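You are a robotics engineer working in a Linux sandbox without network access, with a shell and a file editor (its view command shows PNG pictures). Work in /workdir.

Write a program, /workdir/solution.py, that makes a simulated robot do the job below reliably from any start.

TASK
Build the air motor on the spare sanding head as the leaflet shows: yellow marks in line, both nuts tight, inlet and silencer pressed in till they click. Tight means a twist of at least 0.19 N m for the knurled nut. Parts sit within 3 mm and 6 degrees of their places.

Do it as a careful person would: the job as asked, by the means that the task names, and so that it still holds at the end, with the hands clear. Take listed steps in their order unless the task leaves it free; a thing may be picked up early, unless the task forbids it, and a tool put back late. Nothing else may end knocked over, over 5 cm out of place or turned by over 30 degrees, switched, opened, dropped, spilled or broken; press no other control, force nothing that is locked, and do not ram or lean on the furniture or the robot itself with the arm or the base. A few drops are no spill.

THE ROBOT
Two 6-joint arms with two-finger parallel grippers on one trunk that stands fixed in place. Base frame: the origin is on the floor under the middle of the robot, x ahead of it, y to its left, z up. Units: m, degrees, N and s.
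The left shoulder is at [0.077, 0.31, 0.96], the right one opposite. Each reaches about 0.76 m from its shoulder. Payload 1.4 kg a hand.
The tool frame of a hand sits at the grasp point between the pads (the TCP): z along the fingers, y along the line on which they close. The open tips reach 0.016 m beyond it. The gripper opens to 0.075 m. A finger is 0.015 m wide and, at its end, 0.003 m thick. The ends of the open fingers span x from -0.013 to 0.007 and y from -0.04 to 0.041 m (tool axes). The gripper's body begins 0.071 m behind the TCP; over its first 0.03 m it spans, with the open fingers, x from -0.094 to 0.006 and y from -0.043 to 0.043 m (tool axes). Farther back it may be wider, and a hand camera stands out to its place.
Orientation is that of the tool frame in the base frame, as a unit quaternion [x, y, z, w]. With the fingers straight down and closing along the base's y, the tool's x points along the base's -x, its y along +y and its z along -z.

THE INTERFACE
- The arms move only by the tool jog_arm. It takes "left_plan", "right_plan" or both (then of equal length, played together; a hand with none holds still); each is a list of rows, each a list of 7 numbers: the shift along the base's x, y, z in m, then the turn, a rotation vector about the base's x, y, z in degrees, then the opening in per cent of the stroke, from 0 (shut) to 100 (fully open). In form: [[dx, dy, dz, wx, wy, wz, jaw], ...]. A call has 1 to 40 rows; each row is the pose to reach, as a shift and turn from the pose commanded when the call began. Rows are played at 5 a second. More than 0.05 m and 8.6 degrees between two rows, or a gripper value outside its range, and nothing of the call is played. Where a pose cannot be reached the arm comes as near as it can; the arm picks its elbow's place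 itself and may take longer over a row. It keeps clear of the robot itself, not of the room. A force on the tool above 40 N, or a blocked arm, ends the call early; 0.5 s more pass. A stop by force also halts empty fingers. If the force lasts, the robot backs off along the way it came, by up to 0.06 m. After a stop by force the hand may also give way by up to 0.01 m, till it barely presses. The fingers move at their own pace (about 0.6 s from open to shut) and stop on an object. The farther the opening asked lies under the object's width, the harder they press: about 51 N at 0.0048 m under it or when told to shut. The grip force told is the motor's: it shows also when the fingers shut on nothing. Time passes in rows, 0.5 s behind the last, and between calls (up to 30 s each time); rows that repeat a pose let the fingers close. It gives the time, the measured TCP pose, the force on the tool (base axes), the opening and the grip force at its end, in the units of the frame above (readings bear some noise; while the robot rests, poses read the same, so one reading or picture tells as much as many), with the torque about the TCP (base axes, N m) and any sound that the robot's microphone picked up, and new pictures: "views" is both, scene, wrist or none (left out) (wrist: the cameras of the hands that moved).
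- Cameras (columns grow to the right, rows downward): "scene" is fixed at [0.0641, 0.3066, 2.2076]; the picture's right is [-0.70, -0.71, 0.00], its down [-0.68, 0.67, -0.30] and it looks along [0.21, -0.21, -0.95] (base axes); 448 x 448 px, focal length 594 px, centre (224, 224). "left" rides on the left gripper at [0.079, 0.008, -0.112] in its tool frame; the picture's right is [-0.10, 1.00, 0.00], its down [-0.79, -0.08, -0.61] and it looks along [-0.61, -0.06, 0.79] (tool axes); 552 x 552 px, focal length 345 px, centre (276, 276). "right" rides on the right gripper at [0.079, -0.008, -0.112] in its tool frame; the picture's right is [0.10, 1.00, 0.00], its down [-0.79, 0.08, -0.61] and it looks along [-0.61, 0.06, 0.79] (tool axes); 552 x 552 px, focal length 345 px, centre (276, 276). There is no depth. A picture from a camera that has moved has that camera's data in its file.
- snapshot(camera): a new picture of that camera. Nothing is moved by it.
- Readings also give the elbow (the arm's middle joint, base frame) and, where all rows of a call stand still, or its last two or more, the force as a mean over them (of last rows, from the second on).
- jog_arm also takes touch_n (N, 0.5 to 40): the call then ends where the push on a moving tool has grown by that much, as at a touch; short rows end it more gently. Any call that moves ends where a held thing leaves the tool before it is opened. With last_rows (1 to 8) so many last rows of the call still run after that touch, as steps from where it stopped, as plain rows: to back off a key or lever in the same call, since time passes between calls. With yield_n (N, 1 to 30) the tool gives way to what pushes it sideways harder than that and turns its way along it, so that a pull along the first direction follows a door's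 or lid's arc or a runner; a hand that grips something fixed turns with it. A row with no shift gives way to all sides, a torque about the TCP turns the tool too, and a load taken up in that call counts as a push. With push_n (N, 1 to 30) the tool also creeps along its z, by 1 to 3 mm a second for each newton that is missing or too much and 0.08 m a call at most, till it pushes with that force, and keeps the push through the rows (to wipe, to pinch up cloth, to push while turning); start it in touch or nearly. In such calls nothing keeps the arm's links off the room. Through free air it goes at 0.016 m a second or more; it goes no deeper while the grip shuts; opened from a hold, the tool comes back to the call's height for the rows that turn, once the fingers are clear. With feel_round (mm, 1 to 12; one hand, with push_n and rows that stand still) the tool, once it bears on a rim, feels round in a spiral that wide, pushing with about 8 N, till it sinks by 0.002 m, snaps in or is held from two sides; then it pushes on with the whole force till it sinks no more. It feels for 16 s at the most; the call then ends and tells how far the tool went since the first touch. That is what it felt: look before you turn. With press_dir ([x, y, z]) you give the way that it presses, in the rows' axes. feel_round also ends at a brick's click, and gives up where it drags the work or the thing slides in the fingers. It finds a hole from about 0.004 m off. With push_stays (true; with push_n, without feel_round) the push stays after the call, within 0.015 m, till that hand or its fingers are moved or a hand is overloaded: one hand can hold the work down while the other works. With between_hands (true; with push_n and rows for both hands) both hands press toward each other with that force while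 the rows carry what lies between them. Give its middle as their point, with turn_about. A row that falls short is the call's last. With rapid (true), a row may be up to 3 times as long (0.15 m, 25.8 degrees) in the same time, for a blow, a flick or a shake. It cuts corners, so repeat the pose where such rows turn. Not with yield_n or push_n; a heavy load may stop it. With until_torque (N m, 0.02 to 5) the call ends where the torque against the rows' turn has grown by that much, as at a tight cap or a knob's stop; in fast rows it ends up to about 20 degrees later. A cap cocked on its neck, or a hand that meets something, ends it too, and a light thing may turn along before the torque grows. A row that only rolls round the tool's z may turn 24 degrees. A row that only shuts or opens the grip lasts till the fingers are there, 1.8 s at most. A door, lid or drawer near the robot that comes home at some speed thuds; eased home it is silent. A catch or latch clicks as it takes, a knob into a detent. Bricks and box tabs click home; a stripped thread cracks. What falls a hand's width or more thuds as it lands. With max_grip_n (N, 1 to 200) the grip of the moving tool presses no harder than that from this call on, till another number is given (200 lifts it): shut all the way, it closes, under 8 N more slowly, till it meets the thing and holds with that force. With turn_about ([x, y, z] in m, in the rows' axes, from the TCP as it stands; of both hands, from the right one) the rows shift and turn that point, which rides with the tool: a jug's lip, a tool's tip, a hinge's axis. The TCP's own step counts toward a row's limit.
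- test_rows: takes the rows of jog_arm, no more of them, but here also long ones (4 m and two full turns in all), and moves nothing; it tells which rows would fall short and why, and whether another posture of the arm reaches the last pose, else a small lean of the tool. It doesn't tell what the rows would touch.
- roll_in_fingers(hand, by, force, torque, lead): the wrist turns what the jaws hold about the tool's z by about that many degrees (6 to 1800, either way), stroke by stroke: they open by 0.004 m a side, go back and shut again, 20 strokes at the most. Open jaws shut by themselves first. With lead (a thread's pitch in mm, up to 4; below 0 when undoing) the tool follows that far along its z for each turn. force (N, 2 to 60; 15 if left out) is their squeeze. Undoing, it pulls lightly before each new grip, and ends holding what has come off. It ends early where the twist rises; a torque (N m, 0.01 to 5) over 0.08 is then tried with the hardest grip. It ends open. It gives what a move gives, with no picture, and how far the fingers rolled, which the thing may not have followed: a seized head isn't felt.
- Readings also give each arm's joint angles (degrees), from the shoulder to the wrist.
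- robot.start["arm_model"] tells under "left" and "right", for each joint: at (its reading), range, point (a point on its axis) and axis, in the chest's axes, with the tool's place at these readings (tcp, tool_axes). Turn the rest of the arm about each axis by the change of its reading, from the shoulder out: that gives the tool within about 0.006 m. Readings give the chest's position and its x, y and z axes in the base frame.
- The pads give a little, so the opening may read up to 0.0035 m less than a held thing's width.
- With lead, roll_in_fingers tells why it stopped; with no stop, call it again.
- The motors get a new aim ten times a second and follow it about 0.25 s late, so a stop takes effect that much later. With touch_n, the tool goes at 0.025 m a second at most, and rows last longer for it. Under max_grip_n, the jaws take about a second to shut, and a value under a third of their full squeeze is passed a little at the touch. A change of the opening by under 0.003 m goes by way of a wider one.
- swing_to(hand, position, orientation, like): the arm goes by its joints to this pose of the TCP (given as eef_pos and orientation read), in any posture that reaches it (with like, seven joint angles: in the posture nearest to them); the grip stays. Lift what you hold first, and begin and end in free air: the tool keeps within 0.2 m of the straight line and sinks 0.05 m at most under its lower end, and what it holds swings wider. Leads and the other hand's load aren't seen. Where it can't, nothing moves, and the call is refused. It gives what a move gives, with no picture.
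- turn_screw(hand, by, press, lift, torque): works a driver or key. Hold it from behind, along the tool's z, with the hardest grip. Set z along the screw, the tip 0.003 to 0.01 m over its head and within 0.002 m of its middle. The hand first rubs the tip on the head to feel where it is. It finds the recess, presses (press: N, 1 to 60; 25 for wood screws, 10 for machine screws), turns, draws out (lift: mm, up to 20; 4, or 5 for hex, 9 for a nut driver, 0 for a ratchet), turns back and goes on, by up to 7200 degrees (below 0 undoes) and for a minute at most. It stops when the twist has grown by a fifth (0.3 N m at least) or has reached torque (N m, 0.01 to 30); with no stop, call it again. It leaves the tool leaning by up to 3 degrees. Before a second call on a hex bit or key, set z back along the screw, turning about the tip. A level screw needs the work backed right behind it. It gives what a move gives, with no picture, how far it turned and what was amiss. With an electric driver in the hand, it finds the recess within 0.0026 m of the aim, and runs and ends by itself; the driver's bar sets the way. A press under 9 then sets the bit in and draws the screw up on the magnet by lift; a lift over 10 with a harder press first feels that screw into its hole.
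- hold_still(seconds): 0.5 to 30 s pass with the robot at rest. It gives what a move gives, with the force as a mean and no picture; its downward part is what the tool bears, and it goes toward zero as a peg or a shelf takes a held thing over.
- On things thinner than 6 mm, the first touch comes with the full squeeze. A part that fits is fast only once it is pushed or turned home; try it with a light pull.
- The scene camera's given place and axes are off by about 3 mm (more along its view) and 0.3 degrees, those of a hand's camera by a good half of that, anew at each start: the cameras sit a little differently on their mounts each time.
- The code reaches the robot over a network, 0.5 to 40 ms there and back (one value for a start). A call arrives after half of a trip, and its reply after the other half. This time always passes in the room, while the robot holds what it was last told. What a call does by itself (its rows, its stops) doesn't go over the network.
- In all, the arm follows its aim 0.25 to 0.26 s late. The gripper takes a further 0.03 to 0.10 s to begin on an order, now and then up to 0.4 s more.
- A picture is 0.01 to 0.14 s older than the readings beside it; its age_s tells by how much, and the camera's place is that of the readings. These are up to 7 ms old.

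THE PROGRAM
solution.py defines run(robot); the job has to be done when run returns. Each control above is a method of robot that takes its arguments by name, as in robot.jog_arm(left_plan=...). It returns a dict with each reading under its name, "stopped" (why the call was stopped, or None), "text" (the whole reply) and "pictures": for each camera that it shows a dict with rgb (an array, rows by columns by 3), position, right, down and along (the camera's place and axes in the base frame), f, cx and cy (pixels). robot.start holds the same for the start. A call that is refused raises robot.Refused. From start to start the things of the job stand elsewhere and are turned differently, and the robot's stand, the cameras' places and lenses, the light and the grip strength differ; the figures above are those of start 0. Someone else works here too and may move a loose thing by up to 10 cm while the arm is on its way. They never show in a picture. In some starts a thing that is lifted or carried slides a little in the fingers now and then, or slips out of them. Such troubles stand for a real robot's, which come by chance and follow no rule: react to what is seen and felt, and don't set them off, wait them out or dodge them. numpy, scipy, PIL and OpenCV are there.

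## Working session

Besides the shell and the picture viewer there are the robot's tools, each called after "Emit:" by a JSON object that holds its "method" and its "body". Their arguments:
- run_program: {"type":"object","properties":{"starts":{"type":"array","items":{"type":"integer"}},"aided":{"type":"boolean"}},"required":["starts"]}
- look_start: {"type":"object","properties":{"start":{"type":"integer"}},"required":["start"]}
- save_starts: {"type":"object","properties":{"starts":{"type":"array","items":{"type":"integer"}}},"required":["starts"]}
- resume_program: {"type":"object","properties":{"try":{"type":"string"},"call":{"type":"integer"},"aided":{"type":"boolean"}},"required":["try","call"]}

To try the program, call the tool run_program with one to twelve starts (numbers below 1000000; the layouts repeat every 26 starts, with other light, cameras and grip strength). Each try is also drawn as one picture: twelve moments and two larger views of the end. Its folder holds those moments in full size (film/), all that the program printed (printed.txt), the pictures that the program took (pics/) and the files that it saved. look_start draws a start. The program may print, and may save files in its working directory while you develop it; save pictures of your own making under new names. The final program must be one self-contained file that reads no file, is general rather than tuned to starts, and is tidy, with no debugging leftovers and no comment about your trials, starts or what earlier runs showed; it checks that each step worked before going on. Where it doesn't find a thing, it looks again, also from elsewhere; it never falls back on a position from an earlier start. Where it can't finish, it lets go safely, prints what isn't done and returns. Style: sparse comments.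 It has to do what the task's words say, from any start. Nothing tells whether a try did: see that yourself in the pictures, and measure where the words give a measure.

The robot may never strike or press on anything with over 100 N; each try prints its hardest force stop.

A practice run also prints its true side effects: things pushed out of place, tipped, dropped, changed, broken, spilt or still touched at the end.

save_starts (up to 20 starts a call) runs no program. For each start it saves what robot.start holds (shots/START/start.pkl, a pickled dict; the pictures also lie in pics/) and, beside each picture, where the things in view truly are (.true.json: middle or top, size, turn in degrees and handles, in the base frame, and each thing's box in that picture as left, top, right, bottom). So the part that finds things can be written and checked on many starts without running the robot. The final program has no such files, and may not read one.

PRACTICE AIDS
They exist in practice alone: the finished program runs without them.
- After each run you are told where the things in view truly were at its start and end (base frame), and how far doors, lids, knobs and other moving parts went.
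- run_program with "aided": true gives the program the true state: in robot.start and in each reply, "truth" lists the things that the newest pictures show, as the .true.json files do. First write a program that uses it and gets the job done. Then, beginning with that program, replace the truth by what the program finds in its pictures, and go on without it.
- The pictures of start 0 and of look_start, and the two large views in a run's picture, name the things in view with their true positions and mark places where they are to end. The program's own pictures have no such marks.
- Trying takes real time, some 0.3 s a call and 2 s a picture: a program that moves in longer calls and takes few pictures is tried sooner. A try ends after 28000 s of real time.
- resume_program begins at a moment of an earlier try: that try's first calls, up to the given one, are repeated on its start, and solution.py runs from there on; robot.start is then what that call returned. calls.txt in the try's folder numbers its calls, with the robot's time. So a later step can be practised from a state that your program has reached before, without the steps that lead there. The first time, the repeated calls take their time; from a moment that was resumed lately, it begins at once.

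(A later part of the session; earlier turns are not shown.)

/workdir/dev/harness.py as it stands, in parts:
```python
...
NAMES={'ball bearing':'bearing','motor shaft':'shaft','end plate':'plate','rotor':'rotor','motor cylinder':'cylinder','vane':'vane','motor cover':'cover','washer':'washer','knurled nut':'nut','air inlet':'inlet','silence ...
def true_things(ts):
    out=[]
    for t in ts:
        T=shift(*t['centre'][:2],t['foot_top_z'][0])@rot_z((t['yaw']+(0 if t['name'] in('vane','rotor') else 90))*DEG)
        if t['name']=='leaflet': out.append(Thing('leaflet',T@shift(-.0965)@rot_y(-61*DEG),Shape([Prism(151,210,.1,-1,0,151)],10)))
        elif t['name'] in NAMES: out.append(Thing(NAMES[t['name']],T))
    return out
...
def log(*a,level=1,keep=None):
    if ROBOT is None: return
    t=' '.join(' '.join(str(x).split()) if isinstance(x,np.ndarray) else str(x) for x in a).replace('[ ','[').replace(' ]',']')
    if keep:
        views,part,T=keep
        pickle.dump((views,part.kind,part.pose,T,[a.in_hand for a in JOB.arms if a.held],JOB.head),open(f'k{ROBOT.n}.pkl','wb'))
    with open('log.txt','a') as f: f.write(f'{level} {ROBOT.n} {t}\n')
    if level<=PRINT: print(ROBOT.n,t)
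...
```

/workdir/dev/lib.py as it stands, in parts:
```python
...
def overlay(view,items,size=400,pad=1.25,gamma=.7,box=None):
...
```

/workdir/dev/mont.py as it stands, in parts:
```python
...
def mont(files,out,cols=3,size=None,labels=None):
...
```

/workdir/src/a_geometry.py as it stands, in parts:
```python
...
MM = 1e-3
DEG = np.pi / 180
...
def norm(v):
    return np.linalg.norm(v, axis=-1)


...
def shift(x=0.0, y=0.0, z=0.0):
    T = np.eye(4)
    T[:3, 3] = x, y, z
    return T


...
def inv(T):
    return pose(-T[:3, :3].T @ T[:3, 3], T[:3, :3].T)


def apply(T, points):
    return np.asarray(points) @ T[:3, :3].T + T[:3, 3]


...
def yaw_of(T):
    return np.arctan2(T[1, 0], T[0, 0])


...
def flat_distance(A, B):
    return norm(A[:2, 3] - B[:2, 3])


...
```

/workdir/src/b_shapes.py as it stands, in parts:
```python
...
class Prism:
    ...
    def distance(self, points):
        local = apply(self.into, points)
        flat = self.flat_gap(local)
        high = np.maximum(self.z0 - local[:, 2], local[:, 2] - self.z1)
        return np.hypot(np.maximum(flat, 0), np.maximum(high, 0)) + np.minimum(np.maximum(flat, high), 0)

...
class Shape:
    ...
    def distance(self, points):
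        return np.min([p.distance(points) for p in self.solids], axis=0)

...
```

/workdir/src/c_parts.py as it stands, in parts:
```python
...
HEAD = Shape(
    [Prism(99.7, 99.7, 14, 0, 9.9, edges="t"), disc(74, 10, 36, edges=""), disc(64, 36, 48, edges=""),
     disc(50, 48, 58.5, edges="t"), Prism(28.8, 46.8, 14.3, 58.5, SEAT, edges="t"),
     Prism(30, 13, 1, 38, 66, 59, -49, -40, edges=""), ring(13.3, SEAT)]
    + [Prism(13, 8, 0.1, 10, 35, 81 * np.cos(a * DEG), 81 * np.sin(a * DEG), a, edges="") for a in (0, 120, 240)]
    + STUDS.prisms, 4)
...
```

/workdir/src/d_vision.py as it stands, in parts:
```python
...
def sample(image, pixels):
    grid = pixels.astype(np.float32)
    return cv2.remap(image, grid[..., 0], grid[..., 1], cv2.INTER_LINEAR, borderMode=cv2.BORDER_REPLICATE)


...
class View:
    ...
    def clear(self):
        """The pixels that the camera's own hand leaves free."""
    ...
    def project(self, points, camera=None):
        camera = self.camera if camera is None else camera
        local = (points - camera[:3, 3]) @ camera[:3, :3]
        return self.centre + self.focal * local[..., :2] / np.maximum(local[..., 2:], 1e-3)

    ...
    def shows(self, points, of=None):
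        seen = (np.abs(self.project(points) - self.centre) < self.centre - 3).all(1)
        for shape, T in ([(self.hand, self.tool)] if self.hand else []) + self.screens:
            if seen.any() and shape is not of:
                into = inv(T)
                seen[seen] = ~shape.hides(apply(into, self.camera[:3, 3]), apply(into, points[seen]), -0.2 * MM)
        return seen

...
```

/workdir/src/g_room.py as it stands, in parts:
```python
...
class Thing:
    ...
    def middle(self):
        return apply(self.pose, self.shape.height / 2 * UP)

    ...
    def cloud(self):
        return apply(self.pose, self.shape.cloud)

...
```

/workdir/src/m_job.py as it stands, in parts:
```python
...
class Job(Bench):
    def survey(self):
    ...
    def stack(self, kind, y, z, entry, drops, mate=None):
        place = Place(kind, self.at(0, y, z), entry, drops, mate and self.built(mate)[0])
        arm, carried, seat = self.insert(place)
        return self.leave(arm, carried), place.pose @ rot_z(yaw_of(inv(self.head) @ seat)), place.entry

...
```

```bash
cd /workdir/dev; cat build.py mk.py ed.py harness.py main.py lib.py lay.py
```

```text
import sys,glob
parts=[open(f).read().rstrip('\n')+'\n' for f in sorted(glob.glob('/workdir/src/*.py'))]+[open(f).read() for f in sys.argv[1:]]
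open('/workdir/solution.py','w').write('\n\n'.join(parts))
"mk.py [last step] [run-folder step] [extra.py]: builds a development solution.py"
import sys,glob,subprocess
a=[x for x in sys.argv[1:] if not x.endswith('.py')]; last=int(a[0]) if a else 99; res=None
if len(a)>1: res=glob.glob(f'/workdir/runs/{a[1]}/ck{a[2]}_*.pkl')[0]; print(res)
open('/tmp/cfg.py','w').write(f'LAST={last}; RESUME={res!r}\n')
subprocess.run(['python3','/workdir/dev/build.py','/workdir/dev/harness.py','/tmp/cfg.py','/workdir/dev/main.py']+[x for x in sys.argv[1:] if x.endswith('.py')])
import re
def sub(f,a,b):
    f='/workdir/'+(f if '/' in f else __import__('glob').glob(f'/workdir/src/{f}_*')[0][9:]); s=open(f).read(); assert s.count(a)==1,(f,s.count(a),a); open(f,'w').write(s.replace(a,b))
def put(f,text):
    "replaces the def/class whose header begins text (same indent), or appends it"
    f=__import__('glob').glob(f'/workdir/src/{f}_*')[0]; s=open(f).read(); text=text.strip('\n')+'\n'
    ind,kind,name=re.match(r'( *)(def|class) (\w+)',text).groups()
    ms=list(re.finditer(rf'^{ind}{kind} {name}\b.*\n(?:\n*{ind} +.*\n)*',s,re.M)); assert len(ms)<2,name
    s=s[:ms[0].start()]+text+s[ms[0].end():] if ms else s.rstrip('\n')+('\n\n' if ind else '\n\n\n')+text
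    open(f,'w').write(s)
def cut(f,name):
    f=__import__('glob').glob(f'/workdir/src/{f}_*')[0]; s=open(f).read()
    m=re.search(rf'\n*^( *)(?:def|class) {name}\b.*\n(?:\n*\1 +.*\n)*',s,re.M); open(f,'w').write(s[:m.start()]+'\n'+s[m.end():])
import pickle,time,sys
np.set_printoptions(suppress=True,linewidth=200)
class Counted:
    def __init__(s,r,n=0): s.r=r; s.n=n; s.start=r.start; s.Refused=r.Refused; s.truth={}; s.log=[]
    def __getstate__(s): return dict(n=s.n)
    def __setstate__(s,d): s.__dict__.update(d)
    def __getattr__(s,k):
        f=getattr(s.r,k)
        def g(**a):
            s.n+=1; r=f(**a)
            for t in r.get('truth') or []: s.truth[(t['name'],*t['centre'])]=t
            [log(l,level=0) for l in r['text'].split('\n') if l.startswith('heard')]
            s.last=r; return r
        return g
NAMES={'ball bearing':'bearing','motor shaft':'shaft','end plate':'plate','rotor':'rotor','motor cylinder':'cylinder','vane':'vane','motor cover':'cover','washer':'washer','knurled nut':'nut','air inlet':'inlet','silencer':'silencer','vane block':'block','parts board':'board'}
def true_things(ts):
    out=[]
    for t in ts:
        T=shift(*t['centre'][:2],t['foot_top_z'][0])@rot_z((t['yaw']+(0 if t['name'] in('vane','rotor') else 90))*DEG)
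        if t['name']=='leaflet': out.append(Thing('leaflet',T@shift(-.0965)@rot_y(-61*DEG),Shape([Prism(151,210,.1,-1,0,151)],10)))
        elif t['name'] in NAMES: out.append(Thing(NAMES[t['name']],T))
    return out
U=np.r_[[MM]*3,[DEG]*3]; ROBOT=None; PRINT=-1; KEEP=[0]
def log(*a,level=1,keep=None):
    if ROBOT is None: return
    t=' '.join(' '.join(str(x).split()) if isinstance(x,np.ndarray) else str(x) for x in a).replace('[ ','[').replace(' ]',']')
    if keep:
        views,part,T=keep
        pickle.dump((views,part.kind,part.pose,T,[a.in_hand for a in JOB.arms if a.held],JOB.head),open(f'k{ROBOT.n}.pkl','wb'))
    with open('log.txt','a') as f: f.write(f'{level} {ROBOT.n} {t}\n')
    if level<=PRINT: print(ROBOT.n,t)
def _view_state(s): return {k:v for k,v in s.__dict__.items() if k not in('tones','clear')}
View.__getstate__=_view_state
def _named_shape(k): return HEAD if k=='head' else SHAPES[k]
def _shape_reduce(s,p):
    for k,v in [('head',HEAD),*SHAPES.items()]:
        if v is s: return _named_shape,(k,)
    return object.__reduce_ex__(s,p)
Shape.__reduce_ex__=_shape_reduce
import types
_m=types.ModuleType('sol'); sys.modules['sol']=_m
for _k,_v in list(globals().items()):
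    if (isinstance(_v,type) or _k=='_named_shape') and _v.__module__==_view_state.__module__: _v.__module__='sol'; setattr(_m,_k,_v)

def wrench(arm): return np.r_[arm.reply[arm.hand+'_force'],arm.reply[arm.hand+'_ft_torque']]
def weigh(arm):
    T=arm.tool; out=[]
    for z in (.04,0,.04,0):
        arm.go(shift(z=z)@T,.01); out.append(np.r_[wrench(arm),jacobian(arm.hand,arm.reading).T@wrench(arm),arm.command-arm.reading])
    pickle.dump(out,open('wr.pkl','ab')); log('  weigh',arm.held.kind,np.array(out)[:,2],np.mean(out,0)[:3].round(1))
def stock_from_truth(J):
    ts=[]
    for t in true_things(ROBOT.truth.values())[::-1]:
        if not(flat_distance(t.pose,J.head)<.05 and t.pose[2,3]>.79) and not any(u.kind==t.kind and flat_distance(u.pose,t.pose)<.01 for u in ts): ts.append(t)
    return ts
def keep_survey(job,views,n=''):
    for v in views: v.camera,v.mount=v.arm.camera_at(v.motor),v.arm.mount
    pickle.dump((views,job.head,list(ROBOT.truth.values())),open(f'survey{n}.pkl','wb'))

def trace(arm,before,part,options):
    r=arm.reply
    with open('trace.pkl','ab') as f: pickle.dump(dict(n=ROBOT.n,h=arm.hand,r0=before,c0=arm.command,c=np.array([c for c,_ in part]),r=arm.reading,off=arm.offset,w=wrench(arm),force=arm.force,fp=arm.force_point,width=arm.width,by=sys._getframe(2).f_code.co_name,reply={k:v for k,v in r.items() if k not in('pictures','truth')},opt=options),f)
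import os
START=int(os.getcwd().split('start')[-1]) if '_start' in os.getcwd() else -1

def extra(arm): return [l for l in arm.reply['text'].split('\n') if not l.startswith(('left_','right_','chest','time')) and 'joints allow' not in l]

def dump_state():
    import traceback; log(traceback.format_exc().replace('\n',' | '),level=4); pickle.dump((JOB,0),open(f'st{ROBOT.n}.pkl','wb'))
import traceback
def run(robot):
    global ROBOT,JOB
    if RESUME:
        JOB,first=pickle.load(open(RESUME,'rb')); ROBOT=Counted(robot,JOB.arms[0].robot.n)
        for a in JOB.arms: a.robot=ROBOT
        for t in JOB.things: t.shape.__dict__.setdefault('tint',None)
    else:
        ROBOT=Counted(robot); JOB=Job(ROBOT); JOB.survey(); first=0
    t0=time.time()
    try:
        if 'experiment' in globals(): return experiment(JOB)
        for i,step in list(enumerate(JOB.steps()+[lambda:0]))[first:LAST+1]:
            pickle.dump((JOB,i),open(f'ck{i}_{ROBOT.n}.pkl','wb'))
            if i<LAST: log("STEP",i,round(time.time()-t0),ROBOT.last.get("time_s") if "last" in ROBOT.__dict__ else 0,level=0); JOB.carry_out(step)
    except Exception as e:
        print('step',locals().get('i'),ROBOT.n,''.join(traceback.format_exc().splitlines(True)[-5:])); log(traceback.format_exc())
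    print('real',round(time.time()-t0),'cpu',round(time.process_time()))
import os
os.environ['OPENBLAS_NUM_THREADS']='1'
import sys,glob,pickle,time,json
sys.path.insert(0,'/workdir/dev')
from mont import mont
for _f in sorted(glob.glob('/workdir/src/*.py')): exec(compile(open(_f).read(),_f,'exec'))
np.set_printoptions(suppress=True,linewidth=200)
def campose(p): return pose(p['position'],Rotation.from_matrix(np.c_[p['right'],p['down'],p['along']]).as_matrix())
def overlay(view,items,size=400,pad=1.25,gamma=.7,box=None):
    px=[view.edges(s,T)[1] for s,T in items]; a=px[0] if len(px[0]) else view.project(items[0][1][None,:3,3])
    c=(a.max(0)+a.min(0))/2; r=max((a.max(0)-a.min(0)).max()/2*pad,14)
    if box is not None: c,r=np.array(box[:2],float),box[2]
    k=size/(2*r); M=np.array([[-k,0,size/2+k*c[0]],[0,-k,size/2+k*c[1]]])
    im=cv2.warpAffine((255*(view.rgb[...,::-1]/255.)**gamma).astype('u1'),M,(size,size),flags=cv2.INTER_CUBIC)
    for a,col in zip(px,[(0,0,255),(0,255,255),(255,0,255),(255,255,0)]*9):
        for u in a: cv2.circle(im,tuple(np.round((M@np.r_[u,1])*16).astype(int)),14,col,-1,cv2.LINE_AA,4)
    return im
def tune(make,par,obs,freedom,free=None,iters=5,marks=None):
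    "fit shape parameters; obs: list of [views,T]"
    par=dict(par); keys=free or list(par)
    for it in range(iters):
        sh=make(**par); A=np.eye(len(keys))*2; b=np.zeros(len(keys)); reach=max(1.5,4-it)
        alt=[make(**{**par,k:par[k]+1e-5}) for k in keys]; sup=[]
        for n,o in enumerate(obs):
            f=Fit(o[0],sh,o[1],freedom,start=o[2] if len(o)>2 else None,reaches=(reach,reach),marks=marks[n] if marks else None); o[2:]=[f.pose]; T=f.pose; sup.append(f.support)
            rows=[]
            for v in o[0]:
                local,px,nr=v.edges(sh,T)
                if len(local)<5: continue
                e,w=v.find_edges(px,nr,reach); w=w/(1+(e/(reach/3))**2)
                PJ=np.einsum('ni,nij->nj',nr,pixel_jacobian(v,apply(T,local),T[:3,3])); cols=[]
                for s2 in alt:
                    l2=s2.edges(apply(inv(T),v.camera[:3,3]))[0]
                    from scipy.spatial import cKDTree
                    d,i=cKDTree(l2).query(local); dl=(l2[i]-local)*(d<1e-6)[:,None]/1e-5
                    cols.append((PJ[:,:3]*(dl@T[:3,:3].T)).sum(1))
                rows.append(np.column_stack([PJ@freedom*(0 if marks else 1),*cols,e,w]))
            if not rows: continue
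            R=np.vstack(rows); J=R[:,:-2]; H=J.T@(R[:,-1:]*J); g=J.T@(R[:,-1]*R[:,-2]); S=H[6:,:6]@np.linalg.inv(H[:6,:6]+np.eye(6))
            A+=H[6:,6:]-S@H[:6,6:]; b+=g[6:]
        d=np.clip(np.linalg.solve(A,b)*1.3,-2,2)
        for k,x in zip(keys,d): par[k]=round(par[k]+x,3)+1.1e-4
    print({k:round(float(v),2) for k,v in par.items()},'support',np.round(np.percentile(sup,[0,50]),2))
    return par
class FakeRobot:
    def __init__(s,reply): s.start=reply
    def snapshot(s,camera): return {'pictures':{camera:s.pic}}
def logview(a,e):
    a.note(e['reply']); a.command,a.sag=e['command'],e['sag']; a.robot.pic=e['p']; v=a.view(); v.tag=e['tag']; return v
U=np.r_[[MM]*3,[DEG]*3]
def surveys(): return {int(d.split('start')[1]):d for d in sorted(glob.glob('/workdir/runs/01[0-3]_start*')) if os.path.exists(d+'/log.pkl')}
def loadlog(d): return [e for e in pickle.load(open(d+'/log.pkl','rb')) if e['h']!='scene']
NAMES={'ball bearing':'bearing','motor shaft':'shaft','end plate':'plate','rotor':'rotor','motor cylinder':'cylinder','vane':'vane','motor cover':'cover','washer':'washer','knurled nut':'nut','air inlet':'inlet','silencer':'silencer','vane block':'block','parts board':'board'}
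def truths(log):
    out={}
    for e in log:
        for t in e.get('truth') or []:
            if t['name'] in NAMES: out[(t['name'],*t['centre'])]=(NAMES[t['name']],shift(*t['centre'][:2],t['foot_top_z'][0])@rot_z((t['yaw']+90)*DEG))
    return list(out.values())
exec(compile(open('/workdir/dev/harness.py').read(),'harness','exec'))
def kept(run,n): return pickle.load(open(f'/workdir/runs/{run}/k{n}.pkl','rb'))

def traces(run):
    f=open(f'/workdir/runs/{run}/trace.pkl','rb'); R=[]
    while 1:
        try: R.append(pickle.load(f))
        except EOFError: return R
def scatter(pts,size=(420,330),xs=1,ys=.5):
    "pts: x,y,colour,marker"
    P=np.array(pts,float); lo,hi=P[:,:2].min(0),P[:,:2].max(0); lo,hi=lo-.05*(hi-lo),hi+.05*(hi-lo); im=np.full((size[1],size[0],3),255,'u1')
    f=lambda x,y:(int((x-lo[0])/(hi[0]-lo[0])*size[0]),int((hi[1]-y)/(hi[1]-lo[1])*size[1]))
    for x in np.arange(np.ceil(lo[0]/xs),hi[0]/xs)*xs: cv2.line(im,f(x,lo[1]),f(x,hi[1]),(210,)*3); cv2.putText(im,f'{x:g}',(f(x,0)[0],size[1]-3),0,.35,(0,0,0))
    for y in np.arange(np.ceil(lo[1]/ys),hi[1]/ys)*ys: cv2.line(im,f(lo[0],y),f(hi[0],y),(210,)*3); cv2.putText(im,f'{y:g}',(1,f(0,y)[1]),0,.35,(0,0,0))
    for x,y,c,m in P: cv2.drawMarker(im,f(x,y),[(0,0,0),(0,0,255),(0,160,0),(255,0,0),(255,0,255),(0,160,255)][int(c)],[0,1,3,4][int(m)],6)
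    return im
def job_at(run,n):
    "the Job of the last checkpoint before call n"
    cks=[(int(f.split('_')[-1][:-4]),f) for f in glob.glob(f'/workdir/runs/{run}/ck*')]
    return pickle.load(open(max(c for c in cks if c[0]<=n)[1],'rb'))[0]
def walk(run,a,b,rows=()):
    J=job_at(run,a)
    for r in traces(run):
        if a<=r['n']<=b:
            arm=[x for x in J.arms if x.hand==r['h']][0]; arm.note(r['reply']); arm.command=r['c'][-1]; arm.force=r['force']; arm.force_point=r['fp']
            tip=lambda T:(apply(inv(J.head)@T,FINGERTIP)/MM).round(1)
            print(r['n'],r['h'][0],r['by'],len(r['c']),tip(arm.tool),(arm.q/DEG).round().astype(int),r['w'][:3],round(r['width']/MM,1),(r['reply']['stopped'] or '')[:30])
            if r['n'] in rows:
                for c in r['c']: print('    ',tip(arm.forward(c+arm.error(c+arm.offset))),(c/DEG).round().astype(int))
def picview(f,opening=.002):
    p=json.load(open(f[:-3]+'json')); p['rgb']=cv2.imread(f)[...,::-1].copy(); h='left' if 'left' in f else 'right'
    if 'f' not in p: print(p.keys())
    return View(p,campose(p),CAMERA_MOUNT[h],opening)
from lib import *
HEADS=pickle.load(open('/workdir/dev/heads.pkl','rb'))
def layout(s):
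    "true things of layout s as far as known"
    ts={}
    for f in glob.glob('/workdir/shots/*/**/*.true.json',recursive=True):
        if int(f.split('/')[3])%26==s:
            j=json.load(open(f))
            for t in (j if isinstance(j,list) else j['things']): ts[(t['name'],*t['centre'])]=t
    for k,d in surveys().items():
        if k%26==s: ts.update({(t['name'],*t['centre']):t for e in loadlog(d)[:40] for t in e['truth']})
    for f in glob.glob('/workdir/runs/*/survey.pkl'):
        if int(f.split('start')[1].split('/')[0])%26==s: ts.update({(t['name'],*t['centre']):t for t in pickle.load(open(f,'rb'))[2]}); break
    return list(ts.values())
if not os.path.exists('/workdir/dev/layouts.pkl'): pickle.dump({s:layout(s) for s in range(26)},open('/workdir/dev/layouts.pkl','wb'))
LAY=pickle.load(open('/workdir/dev/layouts.pkl','rb')); REPLY=pickle.load(open('/workdir/shots/0/start.pkl','rb'))
def fake(s):
    J=Job(FakeRobot(REPLY)); J.head=HEADS[s]; J.things=true_things(LAY[s])+[Thing('head',J.head,HEAD)]; J.walls=np.array([[0,-1,J.head[1,3]+.58]]); return J
```

```bash
cd /workdir/dev; python3 mk.py 21 && python3 -c "
from lib import *
fs=sorted(glob.glob('/workdir/runs/031_start28/pics/*.png')); print([f.split('/')[-1] for f in fs])
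print(open('mont.py').read())
mont([cv2.resize(cv2.imread(f),(368,368)) for f in fs if 'left' in f][1:9],4)
"; cat sm.py lg show.py
```

```text
['000_left.png', '000_right.png', '000_scene.png', '004_left.png', '007_left.png', '009_left.png', '011_left.png', '014_left.png', '016_left.png', '018_left.png', '021_left.png', '023_left.png', '025_left.png', '028_left.png', '030_left.png', '032_left.png', '035_left.png', '037_left.png', '039_left.png']
import sys,cv2,numpy as np
def mont(files,out,cols=3,size=None,labels=None):
    ims=[]
    for i,f in enumerate(files):
        im=cv2.imread(f) if isinstance(f,str) else f.copy()
        if size: im=cv2.resize(im,(size,size),interpolation=cv2.INTER_AREA if size<im.shape[0] else cv2.INTER_CUBIC)
        t=labels[i] if labels else (f[-28:] if isinstance(f,str) else '')
        cv2.putText(im,t,(3,12),0,0.42,(0,255,255),1)
        ims.append(im)
    while len(ims)%cols: ims.append(np.zeros_like(ims[0]))
    cv2.imwrite(out,np.vstack([np.hstack(ims[i:i+cols]) for i in range(0,len(ims),cols)]))
if __name__=='__main__':
    mont(sys.argv[4:],sys.argv[1],int(sys.argv[2]),int(sys.argv[3]))

"sm.py run: per step engage looks / presses / troubles / last inspect z"
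import sys,glob,re
K='be sh pl ro cy v1 v2 v3 v4 v5 pl be co w1 w2 n1 t1 n2 t2 in si'.split()
for d in sorted(glob.glob(f'/workdir/runs/{sys.argv[1]}_*')):
    try: L=open(d+'/log.txt').read()
    except: continue
    out=[]
    for b in L.split(' STEP ')[1:]:
        i=int(b.split()[0]); z=re.findall(r'inspect \[(.*?)\] (\S+)',b)
        out.append(K[i]+':'+str(max(b.count(' engage')-1,b.count(' stroke')))+'P'*b.count('PRESS')+'T'*b.count('TROUBLE')+'D'*(b.count('DETOUR')+b.count('ASIDE'))+'S'*b.count('STOP')+(f'({z[-1][0].split()[2]},{z[-1][1][1:]})' if z and (abs(float(z[-1][0].split()[2]))>.9 or float(z[-1][1])<.6) else ''))
    s=int(d.split('start')[1]); print(f'{s}/{s%26}',' '.join(out))
#!/bin/bash
# lg run from to [level]
awk -v a=$2 -v b=$3 -v l=${4:-1} '$1<=l && $2>=a && $2<=b && (l>2 || $3!="tap" && $3!="camera")' /workdir/runs/$1/log.txt | cut -d' ' -f2- | sed -E 's/-?0\.([] ])/0\1/g; s/([[ -])0\./\1./g; s/  */ /g'
"show.py run n... [pad=] [size=]: overlays of kept views"
from lib import *
o=dict(pad=1.6,size=300,cols=4,raw=0); o.update({k:float(v) for k,v in (x.split('=') for x in sys.argv if '=' in x)}); ims=[]; lab=[]; run=sys.argv[1]
for n in [x for x in sys.argv[2:] if '=' not in x]:
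    if 'start' in n: run=n; continue
    views,kind,T0,T,_,H=kept(run,n)
    for v in views:
        c=v.project(apply(T,SHAPES[kind].cloud)); b=(*(c.max(0)+c.min(0))/2,min(np.ptp(c,axis=0).max()/2*o['pad'],300))
        ims.append(overlay(v,[(SHAPES[kind],T if not o['raw'] else shift(z=9)),(HEAD,H if not o['raw'] else shift(z=9))],int(o['size']),box=b)); lab.append(n+v.arm.hand[0])
mont(ims,'/workdir/view/a.png',min(int(o['cols']),len(ims)),labels=lab)Traceback (most recent call last):
  File "<string>", line 5, in <module>
    mont([cv2.resize(cv2.imread(f),(368,368)) for f in fs if 'left' in f][1:9],4)
    ~~~~^^^^^^^^^^^^^^^^^^^^^^^^^^^^^^^^^^^^^^^^^^^^^^^^^^^^^^^^^^^^^^^^^^^^^^^^^
  File "/workdir/dev/mont.py", line 11, in mont
    cv2.imwrite(out,np.vstack([np.hstack(ims[i:i+cols]) for i in range(0,len(ims),cols)]))
    ~~~~~~~~~~~^^^^^^^^^^^^^^^^^^^^^^^^^^^^^^^^^^^^^^^^^^^^^^^^^^^^^^^^^^^^^^^^^^^^^^^^^^^
cv2.error: OpenCV(4.12.0) :-1: error: (-5:Bad argument) in function 'imwrite'
> Overload resolution failed:
>  - Expected 'filename' to be a str or path-like object
>  - Expected 'filename' to be a str or path-like object
```

```bash
cd /workdir/dev; python3 -c "
from lib import *
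fs=sorted(glob.glob('/workdir/runs/031_start28/pics/*.png'))
mont([f for f in fs if 'left' in f][1:9],'/workdir/view/a.png',4,400)
"
```

```text
(no output)
```

View /workdir/view/a.png

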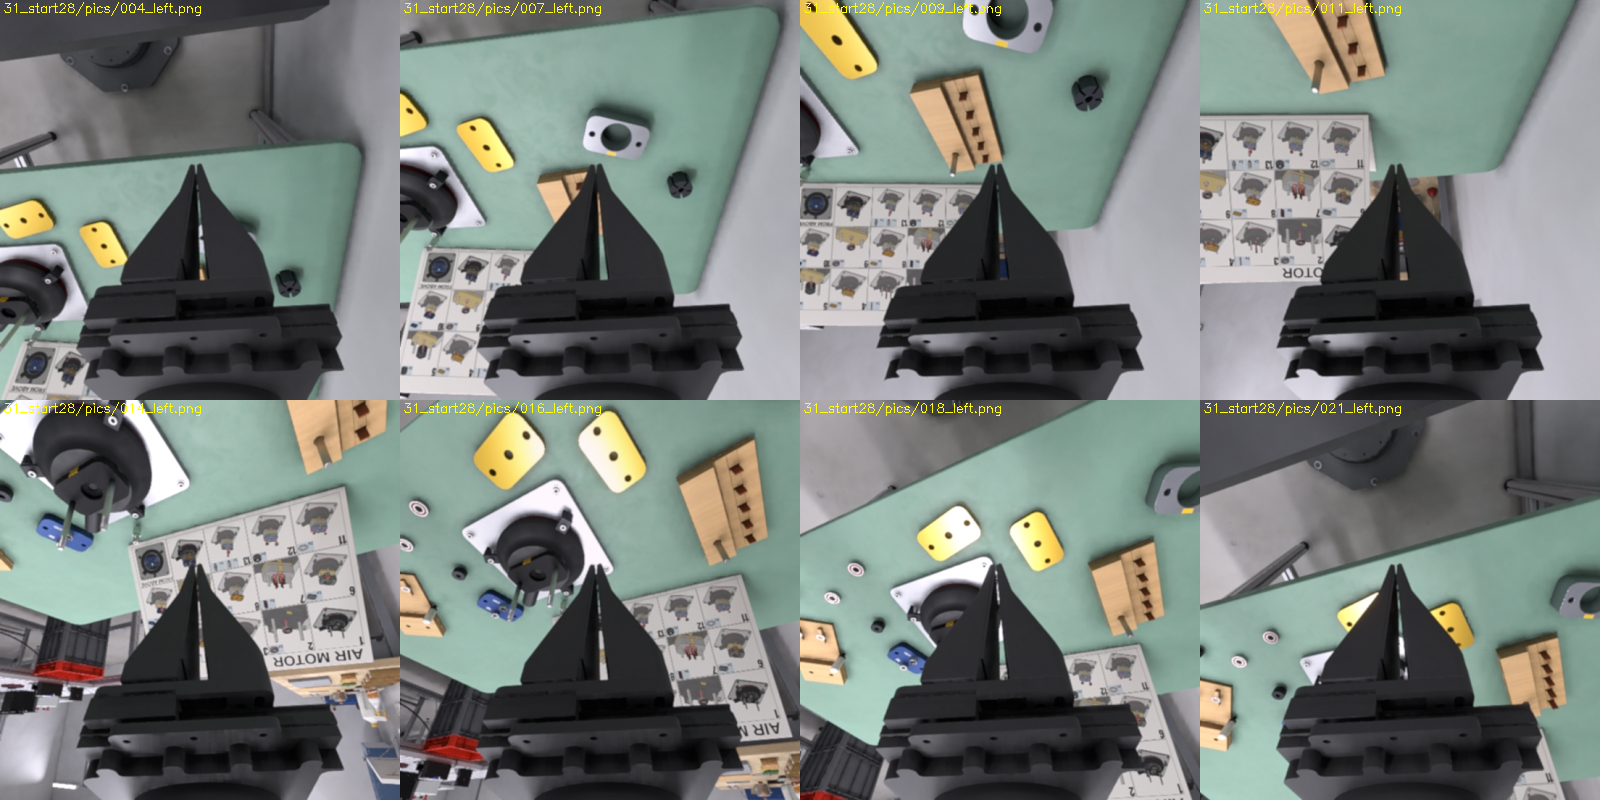

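```bash
cd /workdir/dev; cat > sv.py <<'E'
from lib import *
def survey_files(first=True):
    fs=sorted(glob.glob('/workdir/runs/*/survey.pkl' if first else '/workdir/runs/*/survey[0-9]*.pkl'))
    return list({f.split('start')[1]:f for f in fs}.values())
def load(f):
    if not f.startswith('/'): f=f'/workdir/runs/{f}'+('' if f.endswith('pkl') else '/survey.pkl')
    views,head,truth=pickle.load(open(f,'rb'))[:3]
    ts=[]
    for t in true_things(truth)[::-1]:
        if not any(u.kind==t.kind and flat_distance(u.pose,t.pose)<.01 for u in ts): ts.append(t)
    return views,head,ts
E
cat > t.py <<'E'
from sv import *
S=collections.defaultdict(list)
for f in survey_files():
    try: views,head,ts=load(f)
    except Exception as e: print(f,e); continue
    tabs=[]
    for v in views:
        L=np.log(cv2.GaussianBlur(v.rgb.astype('f4'),(0,0),.8)+6)
        g=np.array(list(itertools.product(np.arange(head[0,3]-.2,head[0,3]+.15,.01),np.arange(-.45,.45,.01)+head[1,3],[.74])))
        p=v.project(g); ok=(np.abs(p-275.5)<272).all(1); p=p[ok].round().astype(int); p=p[v.clear[p[:,1],p[:,0]]]
        c=L[p[:,1],p[:,0]]; gr=c[:,1]-(c[:,0]+c[:,2])/2
        if (gr>.1).sum()<30: continue
        tab=np.median(c[(gr>.1)&(c[:,1]>c[:,0])],0); tabs.append(tab); S['table'].append((c-tab)[(gr>.08)&(c[:,1]>c[:,0])][::5])
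        for t in ts+[Thing('head',head,HEAD)]:
            if t.kind=='leaflet': P=t.cloud[::7]
            else:
                P=t.shape.cloud; P=P[t.shape.distance(P-[0,0,.0025])<-.002] if t.kind not in('vane','washer') else P[P[:,2]>t.shape.height-.001]
                P=apply(t.pose,P)
            p=v.project(P); ok=(np.abs(p-275.5)<272).all(1); p=p[ok].round().astype(int); p=p[v.clear[p[:,1],p[:,0]]]
            S[t.kind].append((L[p[:,1],p[:,0]]-tab)[::1+len(p)//100])
    tabs=np.array(tabs); print(f.split('/')[3],len(views),len(ts),'a',np.percentile(tabs[:,1]-tabs[:,0],[0,50,100]).round(2),'b',np.percentile(tabs[:,1]-tabs[:,2],[0,50,100]).round(2),'G',np.exp(np.percentile(tabs[:,1],[0,50,100])).round())
ims=[];lab=[]
for k,c in S.items():
    c=np.vstack(c); a=c[:,0]-c[:,1]; b=c[:,2]-c[:,1]; l=c[:,1]
    im=[]
    for y,r in((b,(-1.2,1.2)),(l,(-2.2,.8))):
        H=np.histogram2d(y,a,(120,120),(r,(-.8,1.6)))[0][::-1]; H=(255-255*np.clip(H/np.percentile(H[H>0],97),0,1)**.5).astype('u1'); H=cv2.cvtColor(cv2.resize(H,(200,200),interpolation=0),8)
        for x in np.arange(-.5,1.6,.5): cv2.line(H,(int((x+.8)/2.4*200),0),(int((x+.8)/2.4*200),200),(0,0,255) if x==0 else (255,200,150))
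        for x in np.arange(-2,1.2,.5): Y=int((r[1]-x)/(r[1]-r[0])*200); cv2.line(H,(0,Y),(200,Y),(0,0,255) if x==0 else (255,200,150))
        H[0]=0;H[:,0]=0; im.append(H)
    im=np.vstack(im); cv2.putText(im,k,(100,14),0,.5,(0,0,0)); ims.append(im)
mont(ims,'/workdir/view/a.png',8)
E
python3 t.py
```

```text
024_start0 32 22 a [0.09 0.24 0.4 ] b [-0.02  0.08  0.18] G [139. 155. 173.]
016_start13 32 22 a [0.14 0.17 0.2 ] b [0.12 0.15 0.18] G [141. 155. 186.]
024_start15 32 22 a [0.17 0.19 0.23] b [0.08 0.1  0.14] G [133. 168. 192.]
016_start16 32 22 a [0.13 0.18 0.2 ] b [0.16 0.18 0.19] G [118. 141. 160.]
020_start19 32 22 a [0.2  0.23 0.26] b [0.07 0.09 0.1 ] G [144. 182. 231.]
016_start5 32 22 a [0.12 0.14 0.17] b [0.17 0.19 0.21] G [144. 158. 175.]
020_start20 32 22 a [0.14 0.19 0.23] b [0.1  0.13 0.17] G [151. 165. 186.]
020_start21 32 22 a [0.22 0.26 0.29] b [0.09 0.11 0.13] G [129. 142. 160.]
031_start27 32 22 a [0.18 0.21 0.24] b [0.09 0.12 0.14] G [145. 171. 213.]
031_start30 32 21 a [0.12 0.17 0.21] b [0.16 0.18 0.21] G [133. 152. 170.]
031_start32 32 22 a [0.15 0.19 0.24] b [0.13 0.15 0.16] G [147. 168. 193.]
031_start34 32 22 a [0.2  0.23 0.25] b [0.08 0.11 0.14] G [128. 150. 170.]
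031_start40 32 19 a [0.2  0.24 0.27] b [0.07 0.08 0.1 ] G [141. 155. 172.]
031_start43 32 22 a [0.24 0.26 0.28] b [0.04 0.06 0.09] G [134. 146. 171.]
031_start44 32 21 a [0.14 0.18 0.21] b [0.16 0.18 0.22] G [123. 147. 176.]
031_start47 32 22 a [0.18 0.21 0.25] b [0.13 0.14 0.16] G [128. 148. 163.]
031_start49 32 22 a [0.16 0.21 0.26] b [0.08 0.1  0.12] G [135. 160. 196.]
031_start50 32 22 a [0.19 0.23 0.26] b [0.1  0.14 0.16] G [128. 148. 176.]
031_start51 32 22 a [0.2  0.23 0.26] b [0.05 0.08 0.11] G [163. 190. 214.]Traceback (most recent call last):
  File "/workdir/dev/t.py", line 27, in <module>
    H=np.histogram2d(y,a,(120,120),(r,(-.8,1.6)))[0][::-1]; H=(255-255*np.clip(H/np.percentile(H[H>0],97),0,1)**.5).astype('u1'); H=cv2.cvtColor(cv2.resize(H,(200,200),interpolation=0),8)
                                                                                 ~~~~~~~~~~~~~^^^^^^^^^^^
    return _quantile_unchecked(
        a, q, axis, out, overwrite_input, method, keepdims, weights)
    return _ureduce(a,
                    func=_quantile_ureduce_func,
    ...<5 lines>...
                    overwrite_input=overwrite_input,
                    method=method)
    r = func(a, **kwargs)
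    result = _quantile(arr,
                       quantiles=q,
    ...<2 lines>...
                       out=out,
                       weights=wgt)
    slices_having_nans = np.isnan(arr[-1, ...])
                                  ~~~^^^^^^^^^
IndexError: index -1 is out of bounds for axis 0 with size 0
```

View /workdir/view/a.png

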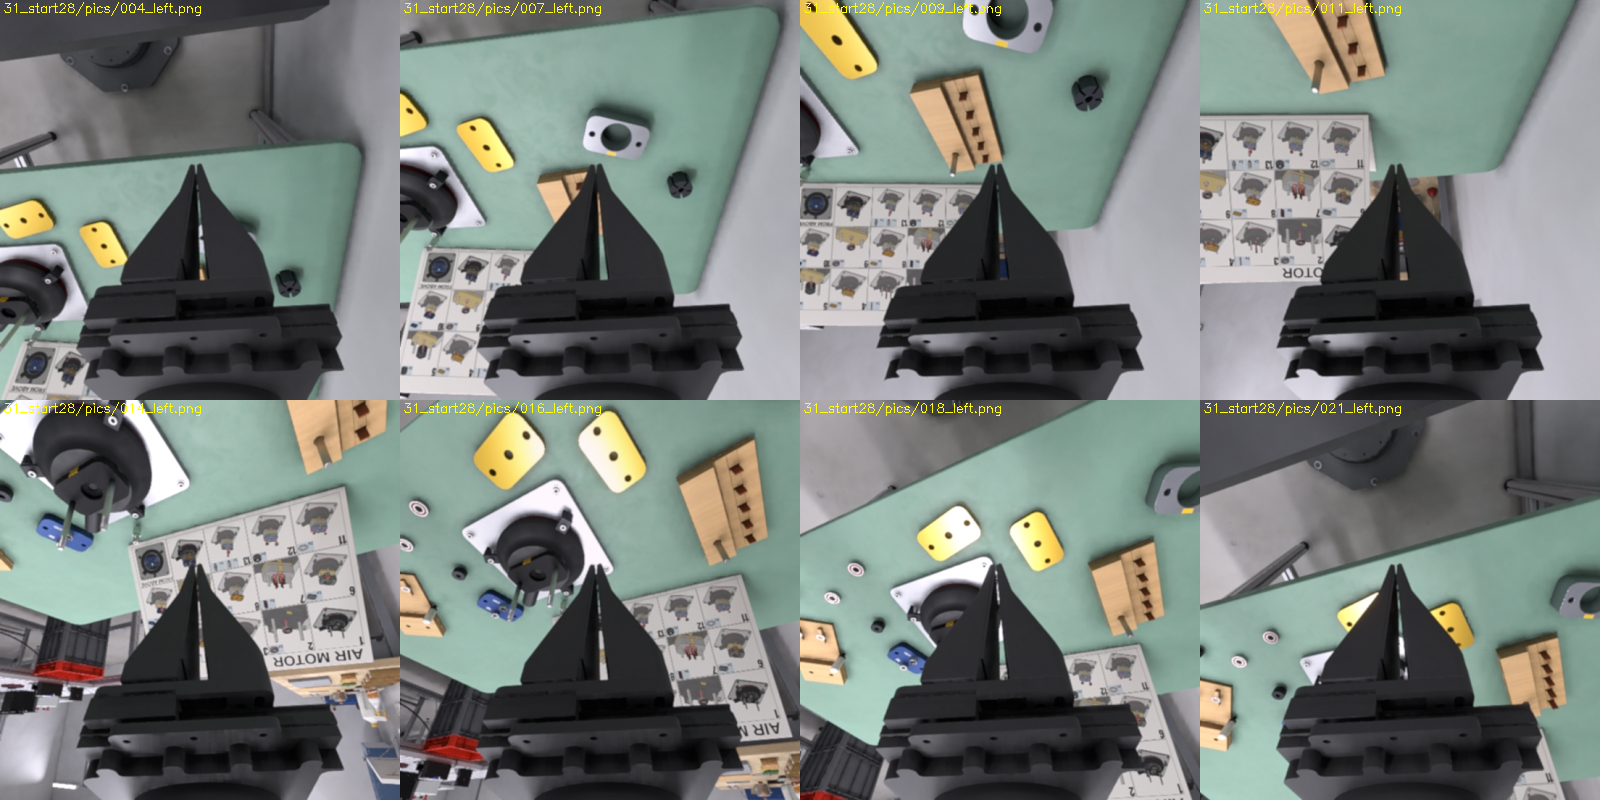

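```bash
cd /workdir/dev; sed -i 's/P=P\[t.shape.distance(P-\[0,0,.0025\])<-.002\] if t.kind not in(.vane.,.washer.)/P=P[t.shape.distance(P-[0,0,.0025])<-.002] if t.kind not in("vane","washer","shaft","inlet")/; s/^    tabs=np.array.*//; s/^                P=apply(t.pose,P)/                P=apply(t.pose,P if t.kind not in ("shaft","inlet","silencer") else np.outer(np.linspace(.35 if t.kind!="shaft" else .5,.95,20),UP*t.shape.height))/' t.py; python3 t.py
```

```text
(no output)
```

View /workdir/view/a.png

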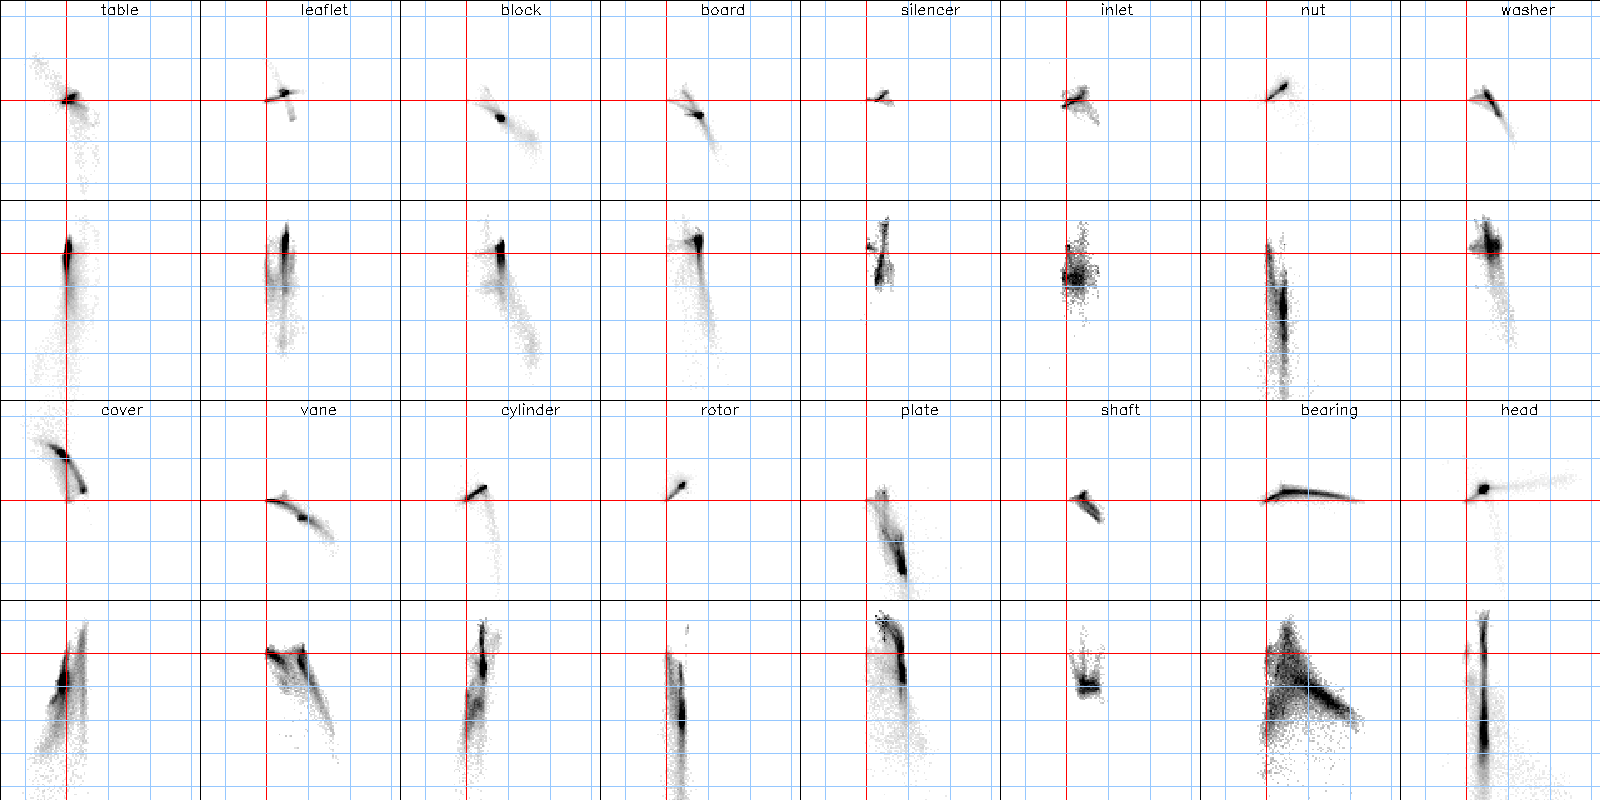

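```bash
cd /workdir/dev; cat > t.py <<'E'
from sv import *
rows=[]
for f,kinds in [('031_start30',['inlet']),('031_start44',['inlet']),('031_start27',['inlet','silencer','cover']),('031_start47',['silencer','inlet']),('031_start40',['bearing']),('016_start16',['silencer'])]:
    views,head,ts=load(f)
    for t in ts:
        if t.kind in kinds:
            vs=[v for v in views if v.shows(t.middle[None])[0]]
            vs.sort(key=lambda v:norm(v.camera[:3,3]-t.middle)); ims=[]
            for v in vs[:12]:
                d=norm(v.camera[:3,3]-t.middle); im=overlay(v,[(t.shape,shift(z=9))],130,box=(*v.project(t.middle),(.022+t.shape.reach*.8)*345/d),gamma=.9); cv2.putText(im,f'{views.index(v)} {d:.2f}',(2,10),0,.35,(0,0,255)); cv2.drawMarker(im,(65,65),(0,0,255),0,5); ims.append(im)
            rows.append(np.hstack(ims+[0*ims[0]]*(12-len(ims))))
cv2.imwrite('/workdir/view/a.png',np.vstack(rows))
E
python3 t.py
```

```text
(no output)
```

View /workdir/view/a.png

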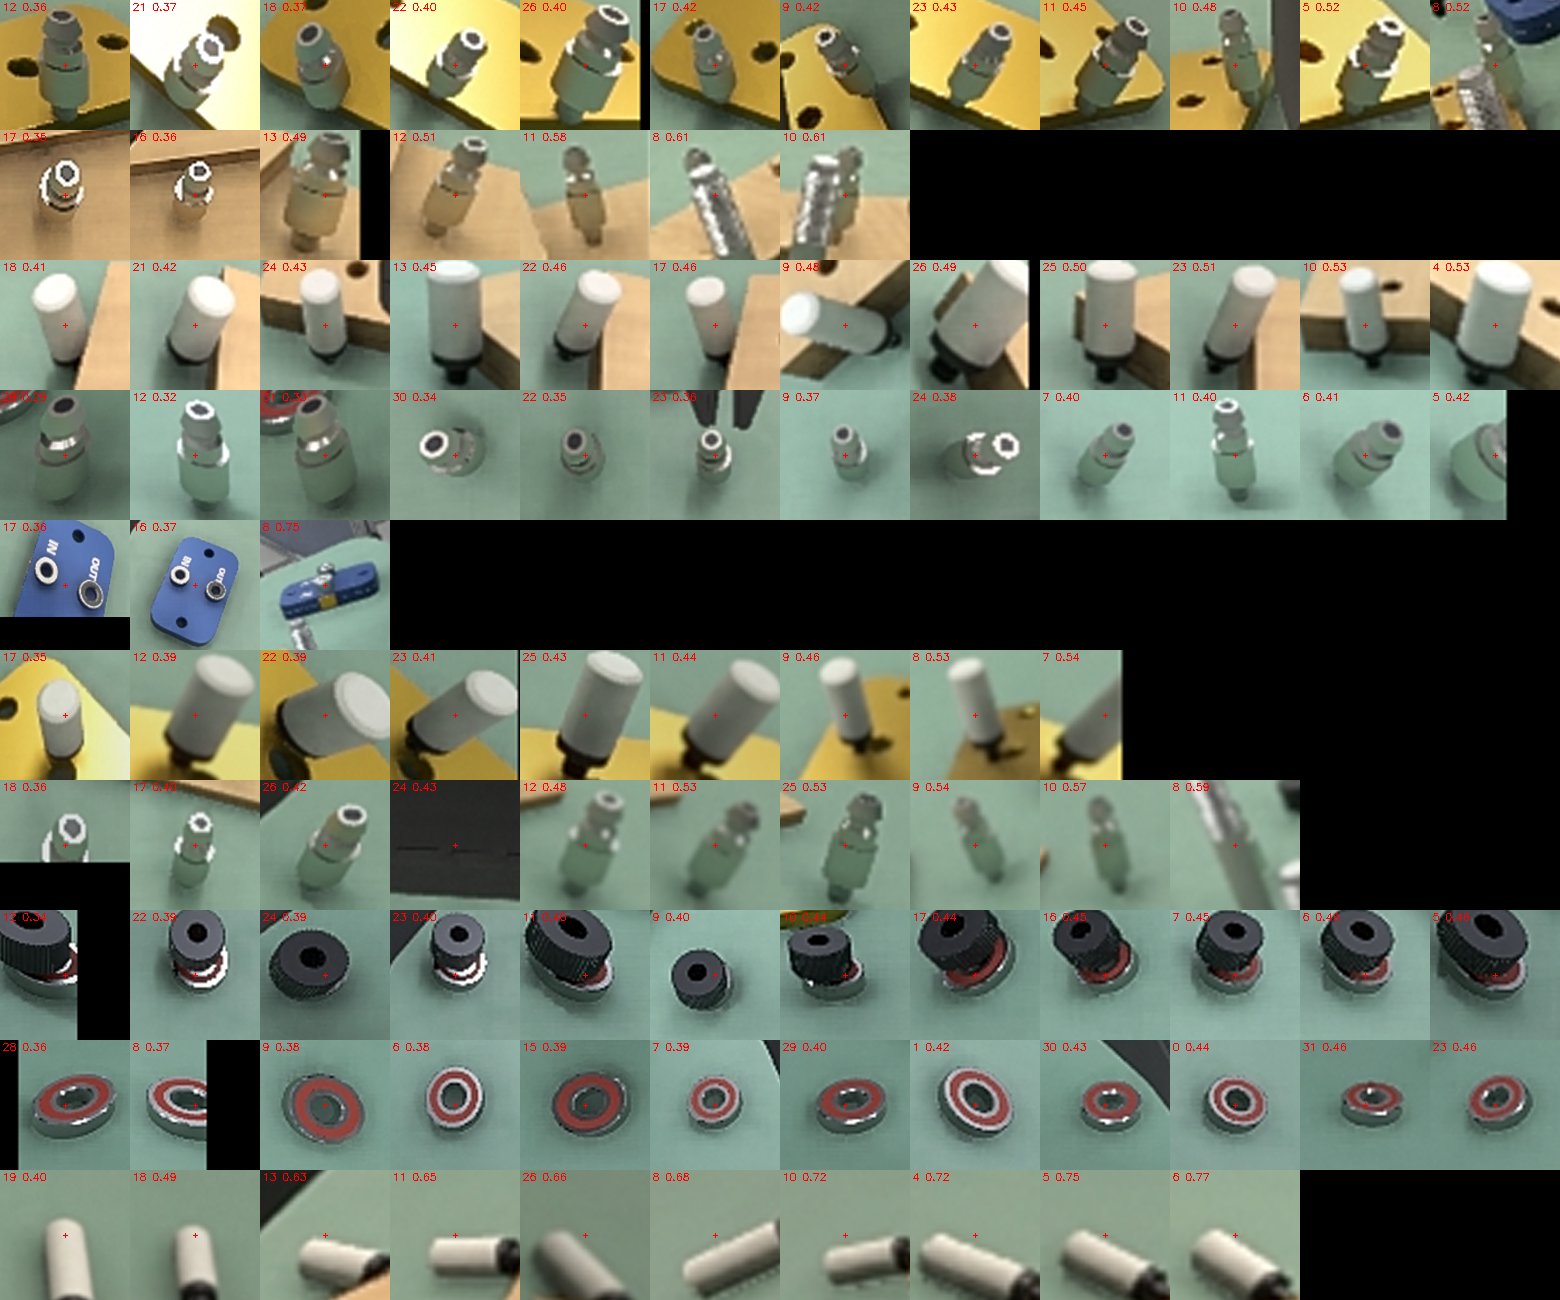

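```bash
cd /workdir/dev; cat > t.py <<'E'
from sv import *
rows=[]
for kind,z,R in(('cover',16,55),('cylinder',30,55),('block',18,110),('board',14,110)):
    ims=[]
    for f in('031_start30','031_start44','031_start27'):
        views,head,ts=load(f); t=[t for t in ts if t.kind==kind][0]
        g=np.linspace(-R,R,260)*MM; X,Y=np.meshgrid(g,-g); P=apply(t.pose,np.stack([X,Y,0*X+z*MM],-1))
        vs=[v for v in views if v.shows(t.cloud[::20]).mean()>.95]; vs.sort(key=lambda v:norm(v.camera[:3,3]-t.middle))
        im=np.median([sample(v.rgb,v.project(P)) for v in vs[:5]],0).astype('u1')[...,::-1].copy()
        for k in range(-100,101,10 if R<60 else 20):
            c=int(130+k/R*130); cv2.line(im,(c,0),(c,6+6*(k==0)),(0,0,255)); cv2.line(im,(0,c),(6+6*(k==0),c),(0,0,255))
        ims.append(im)
    rows+=ims
mont(rows,'/workdir/view/a.png',6)
views,head,ts=load('031_start27')
for h in('block','board'):
    H=[t for t in ts if t.kind==h][0]
    for t in ts:
        T=inv(H.pose)@t.pose
        if norm(T[:2,3])<.09: print(t.kind,(T[:3,3]/MM).round(1),round(yaw_of(T)/DEG))
print([t for t in pickle.load(open('/workdir/runs/031_start27/survey.pkl','rb'))[2] if t['name'] not in NAMES])
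E
python3 t.py
```

```text
numpy/_core/fromnumeric.py:3860: RuntimeWarning: Mean of empty slice.
  return _methods._mean(a, axis=axis, dtype=dtype,
numpy/_core/_methods.py:144: RuntimeWarning: invalid value encountered in scalar divide
  ret = ret.dtype.type(ret / rcount)
/workdir/dev/t.py:9: RuntimeWarning: invalid value encountered in cast
  im=np.median([sample(v.rgb,v.project(P)) for v in vs[:5]],0).astype('u1')[...,::-1].copy()
Traceback (most recent call last):
  File "/workdir/dev/t.py", line 9, in <module>
    im=np.median([sample(v.rgb,v.project(P)) for v in vs[:5]],0).astype('u1')[...,::-1].copy()
       ~~~~~~~~~~~~~~~~~~~~~~~~~~~~~~~~~~~~~~~~~~~~~~~~~~~~~~~~~~~~~~~~~~~~~~^^^^^^^^^^
IndexError: invalid index to scalar variable.
```

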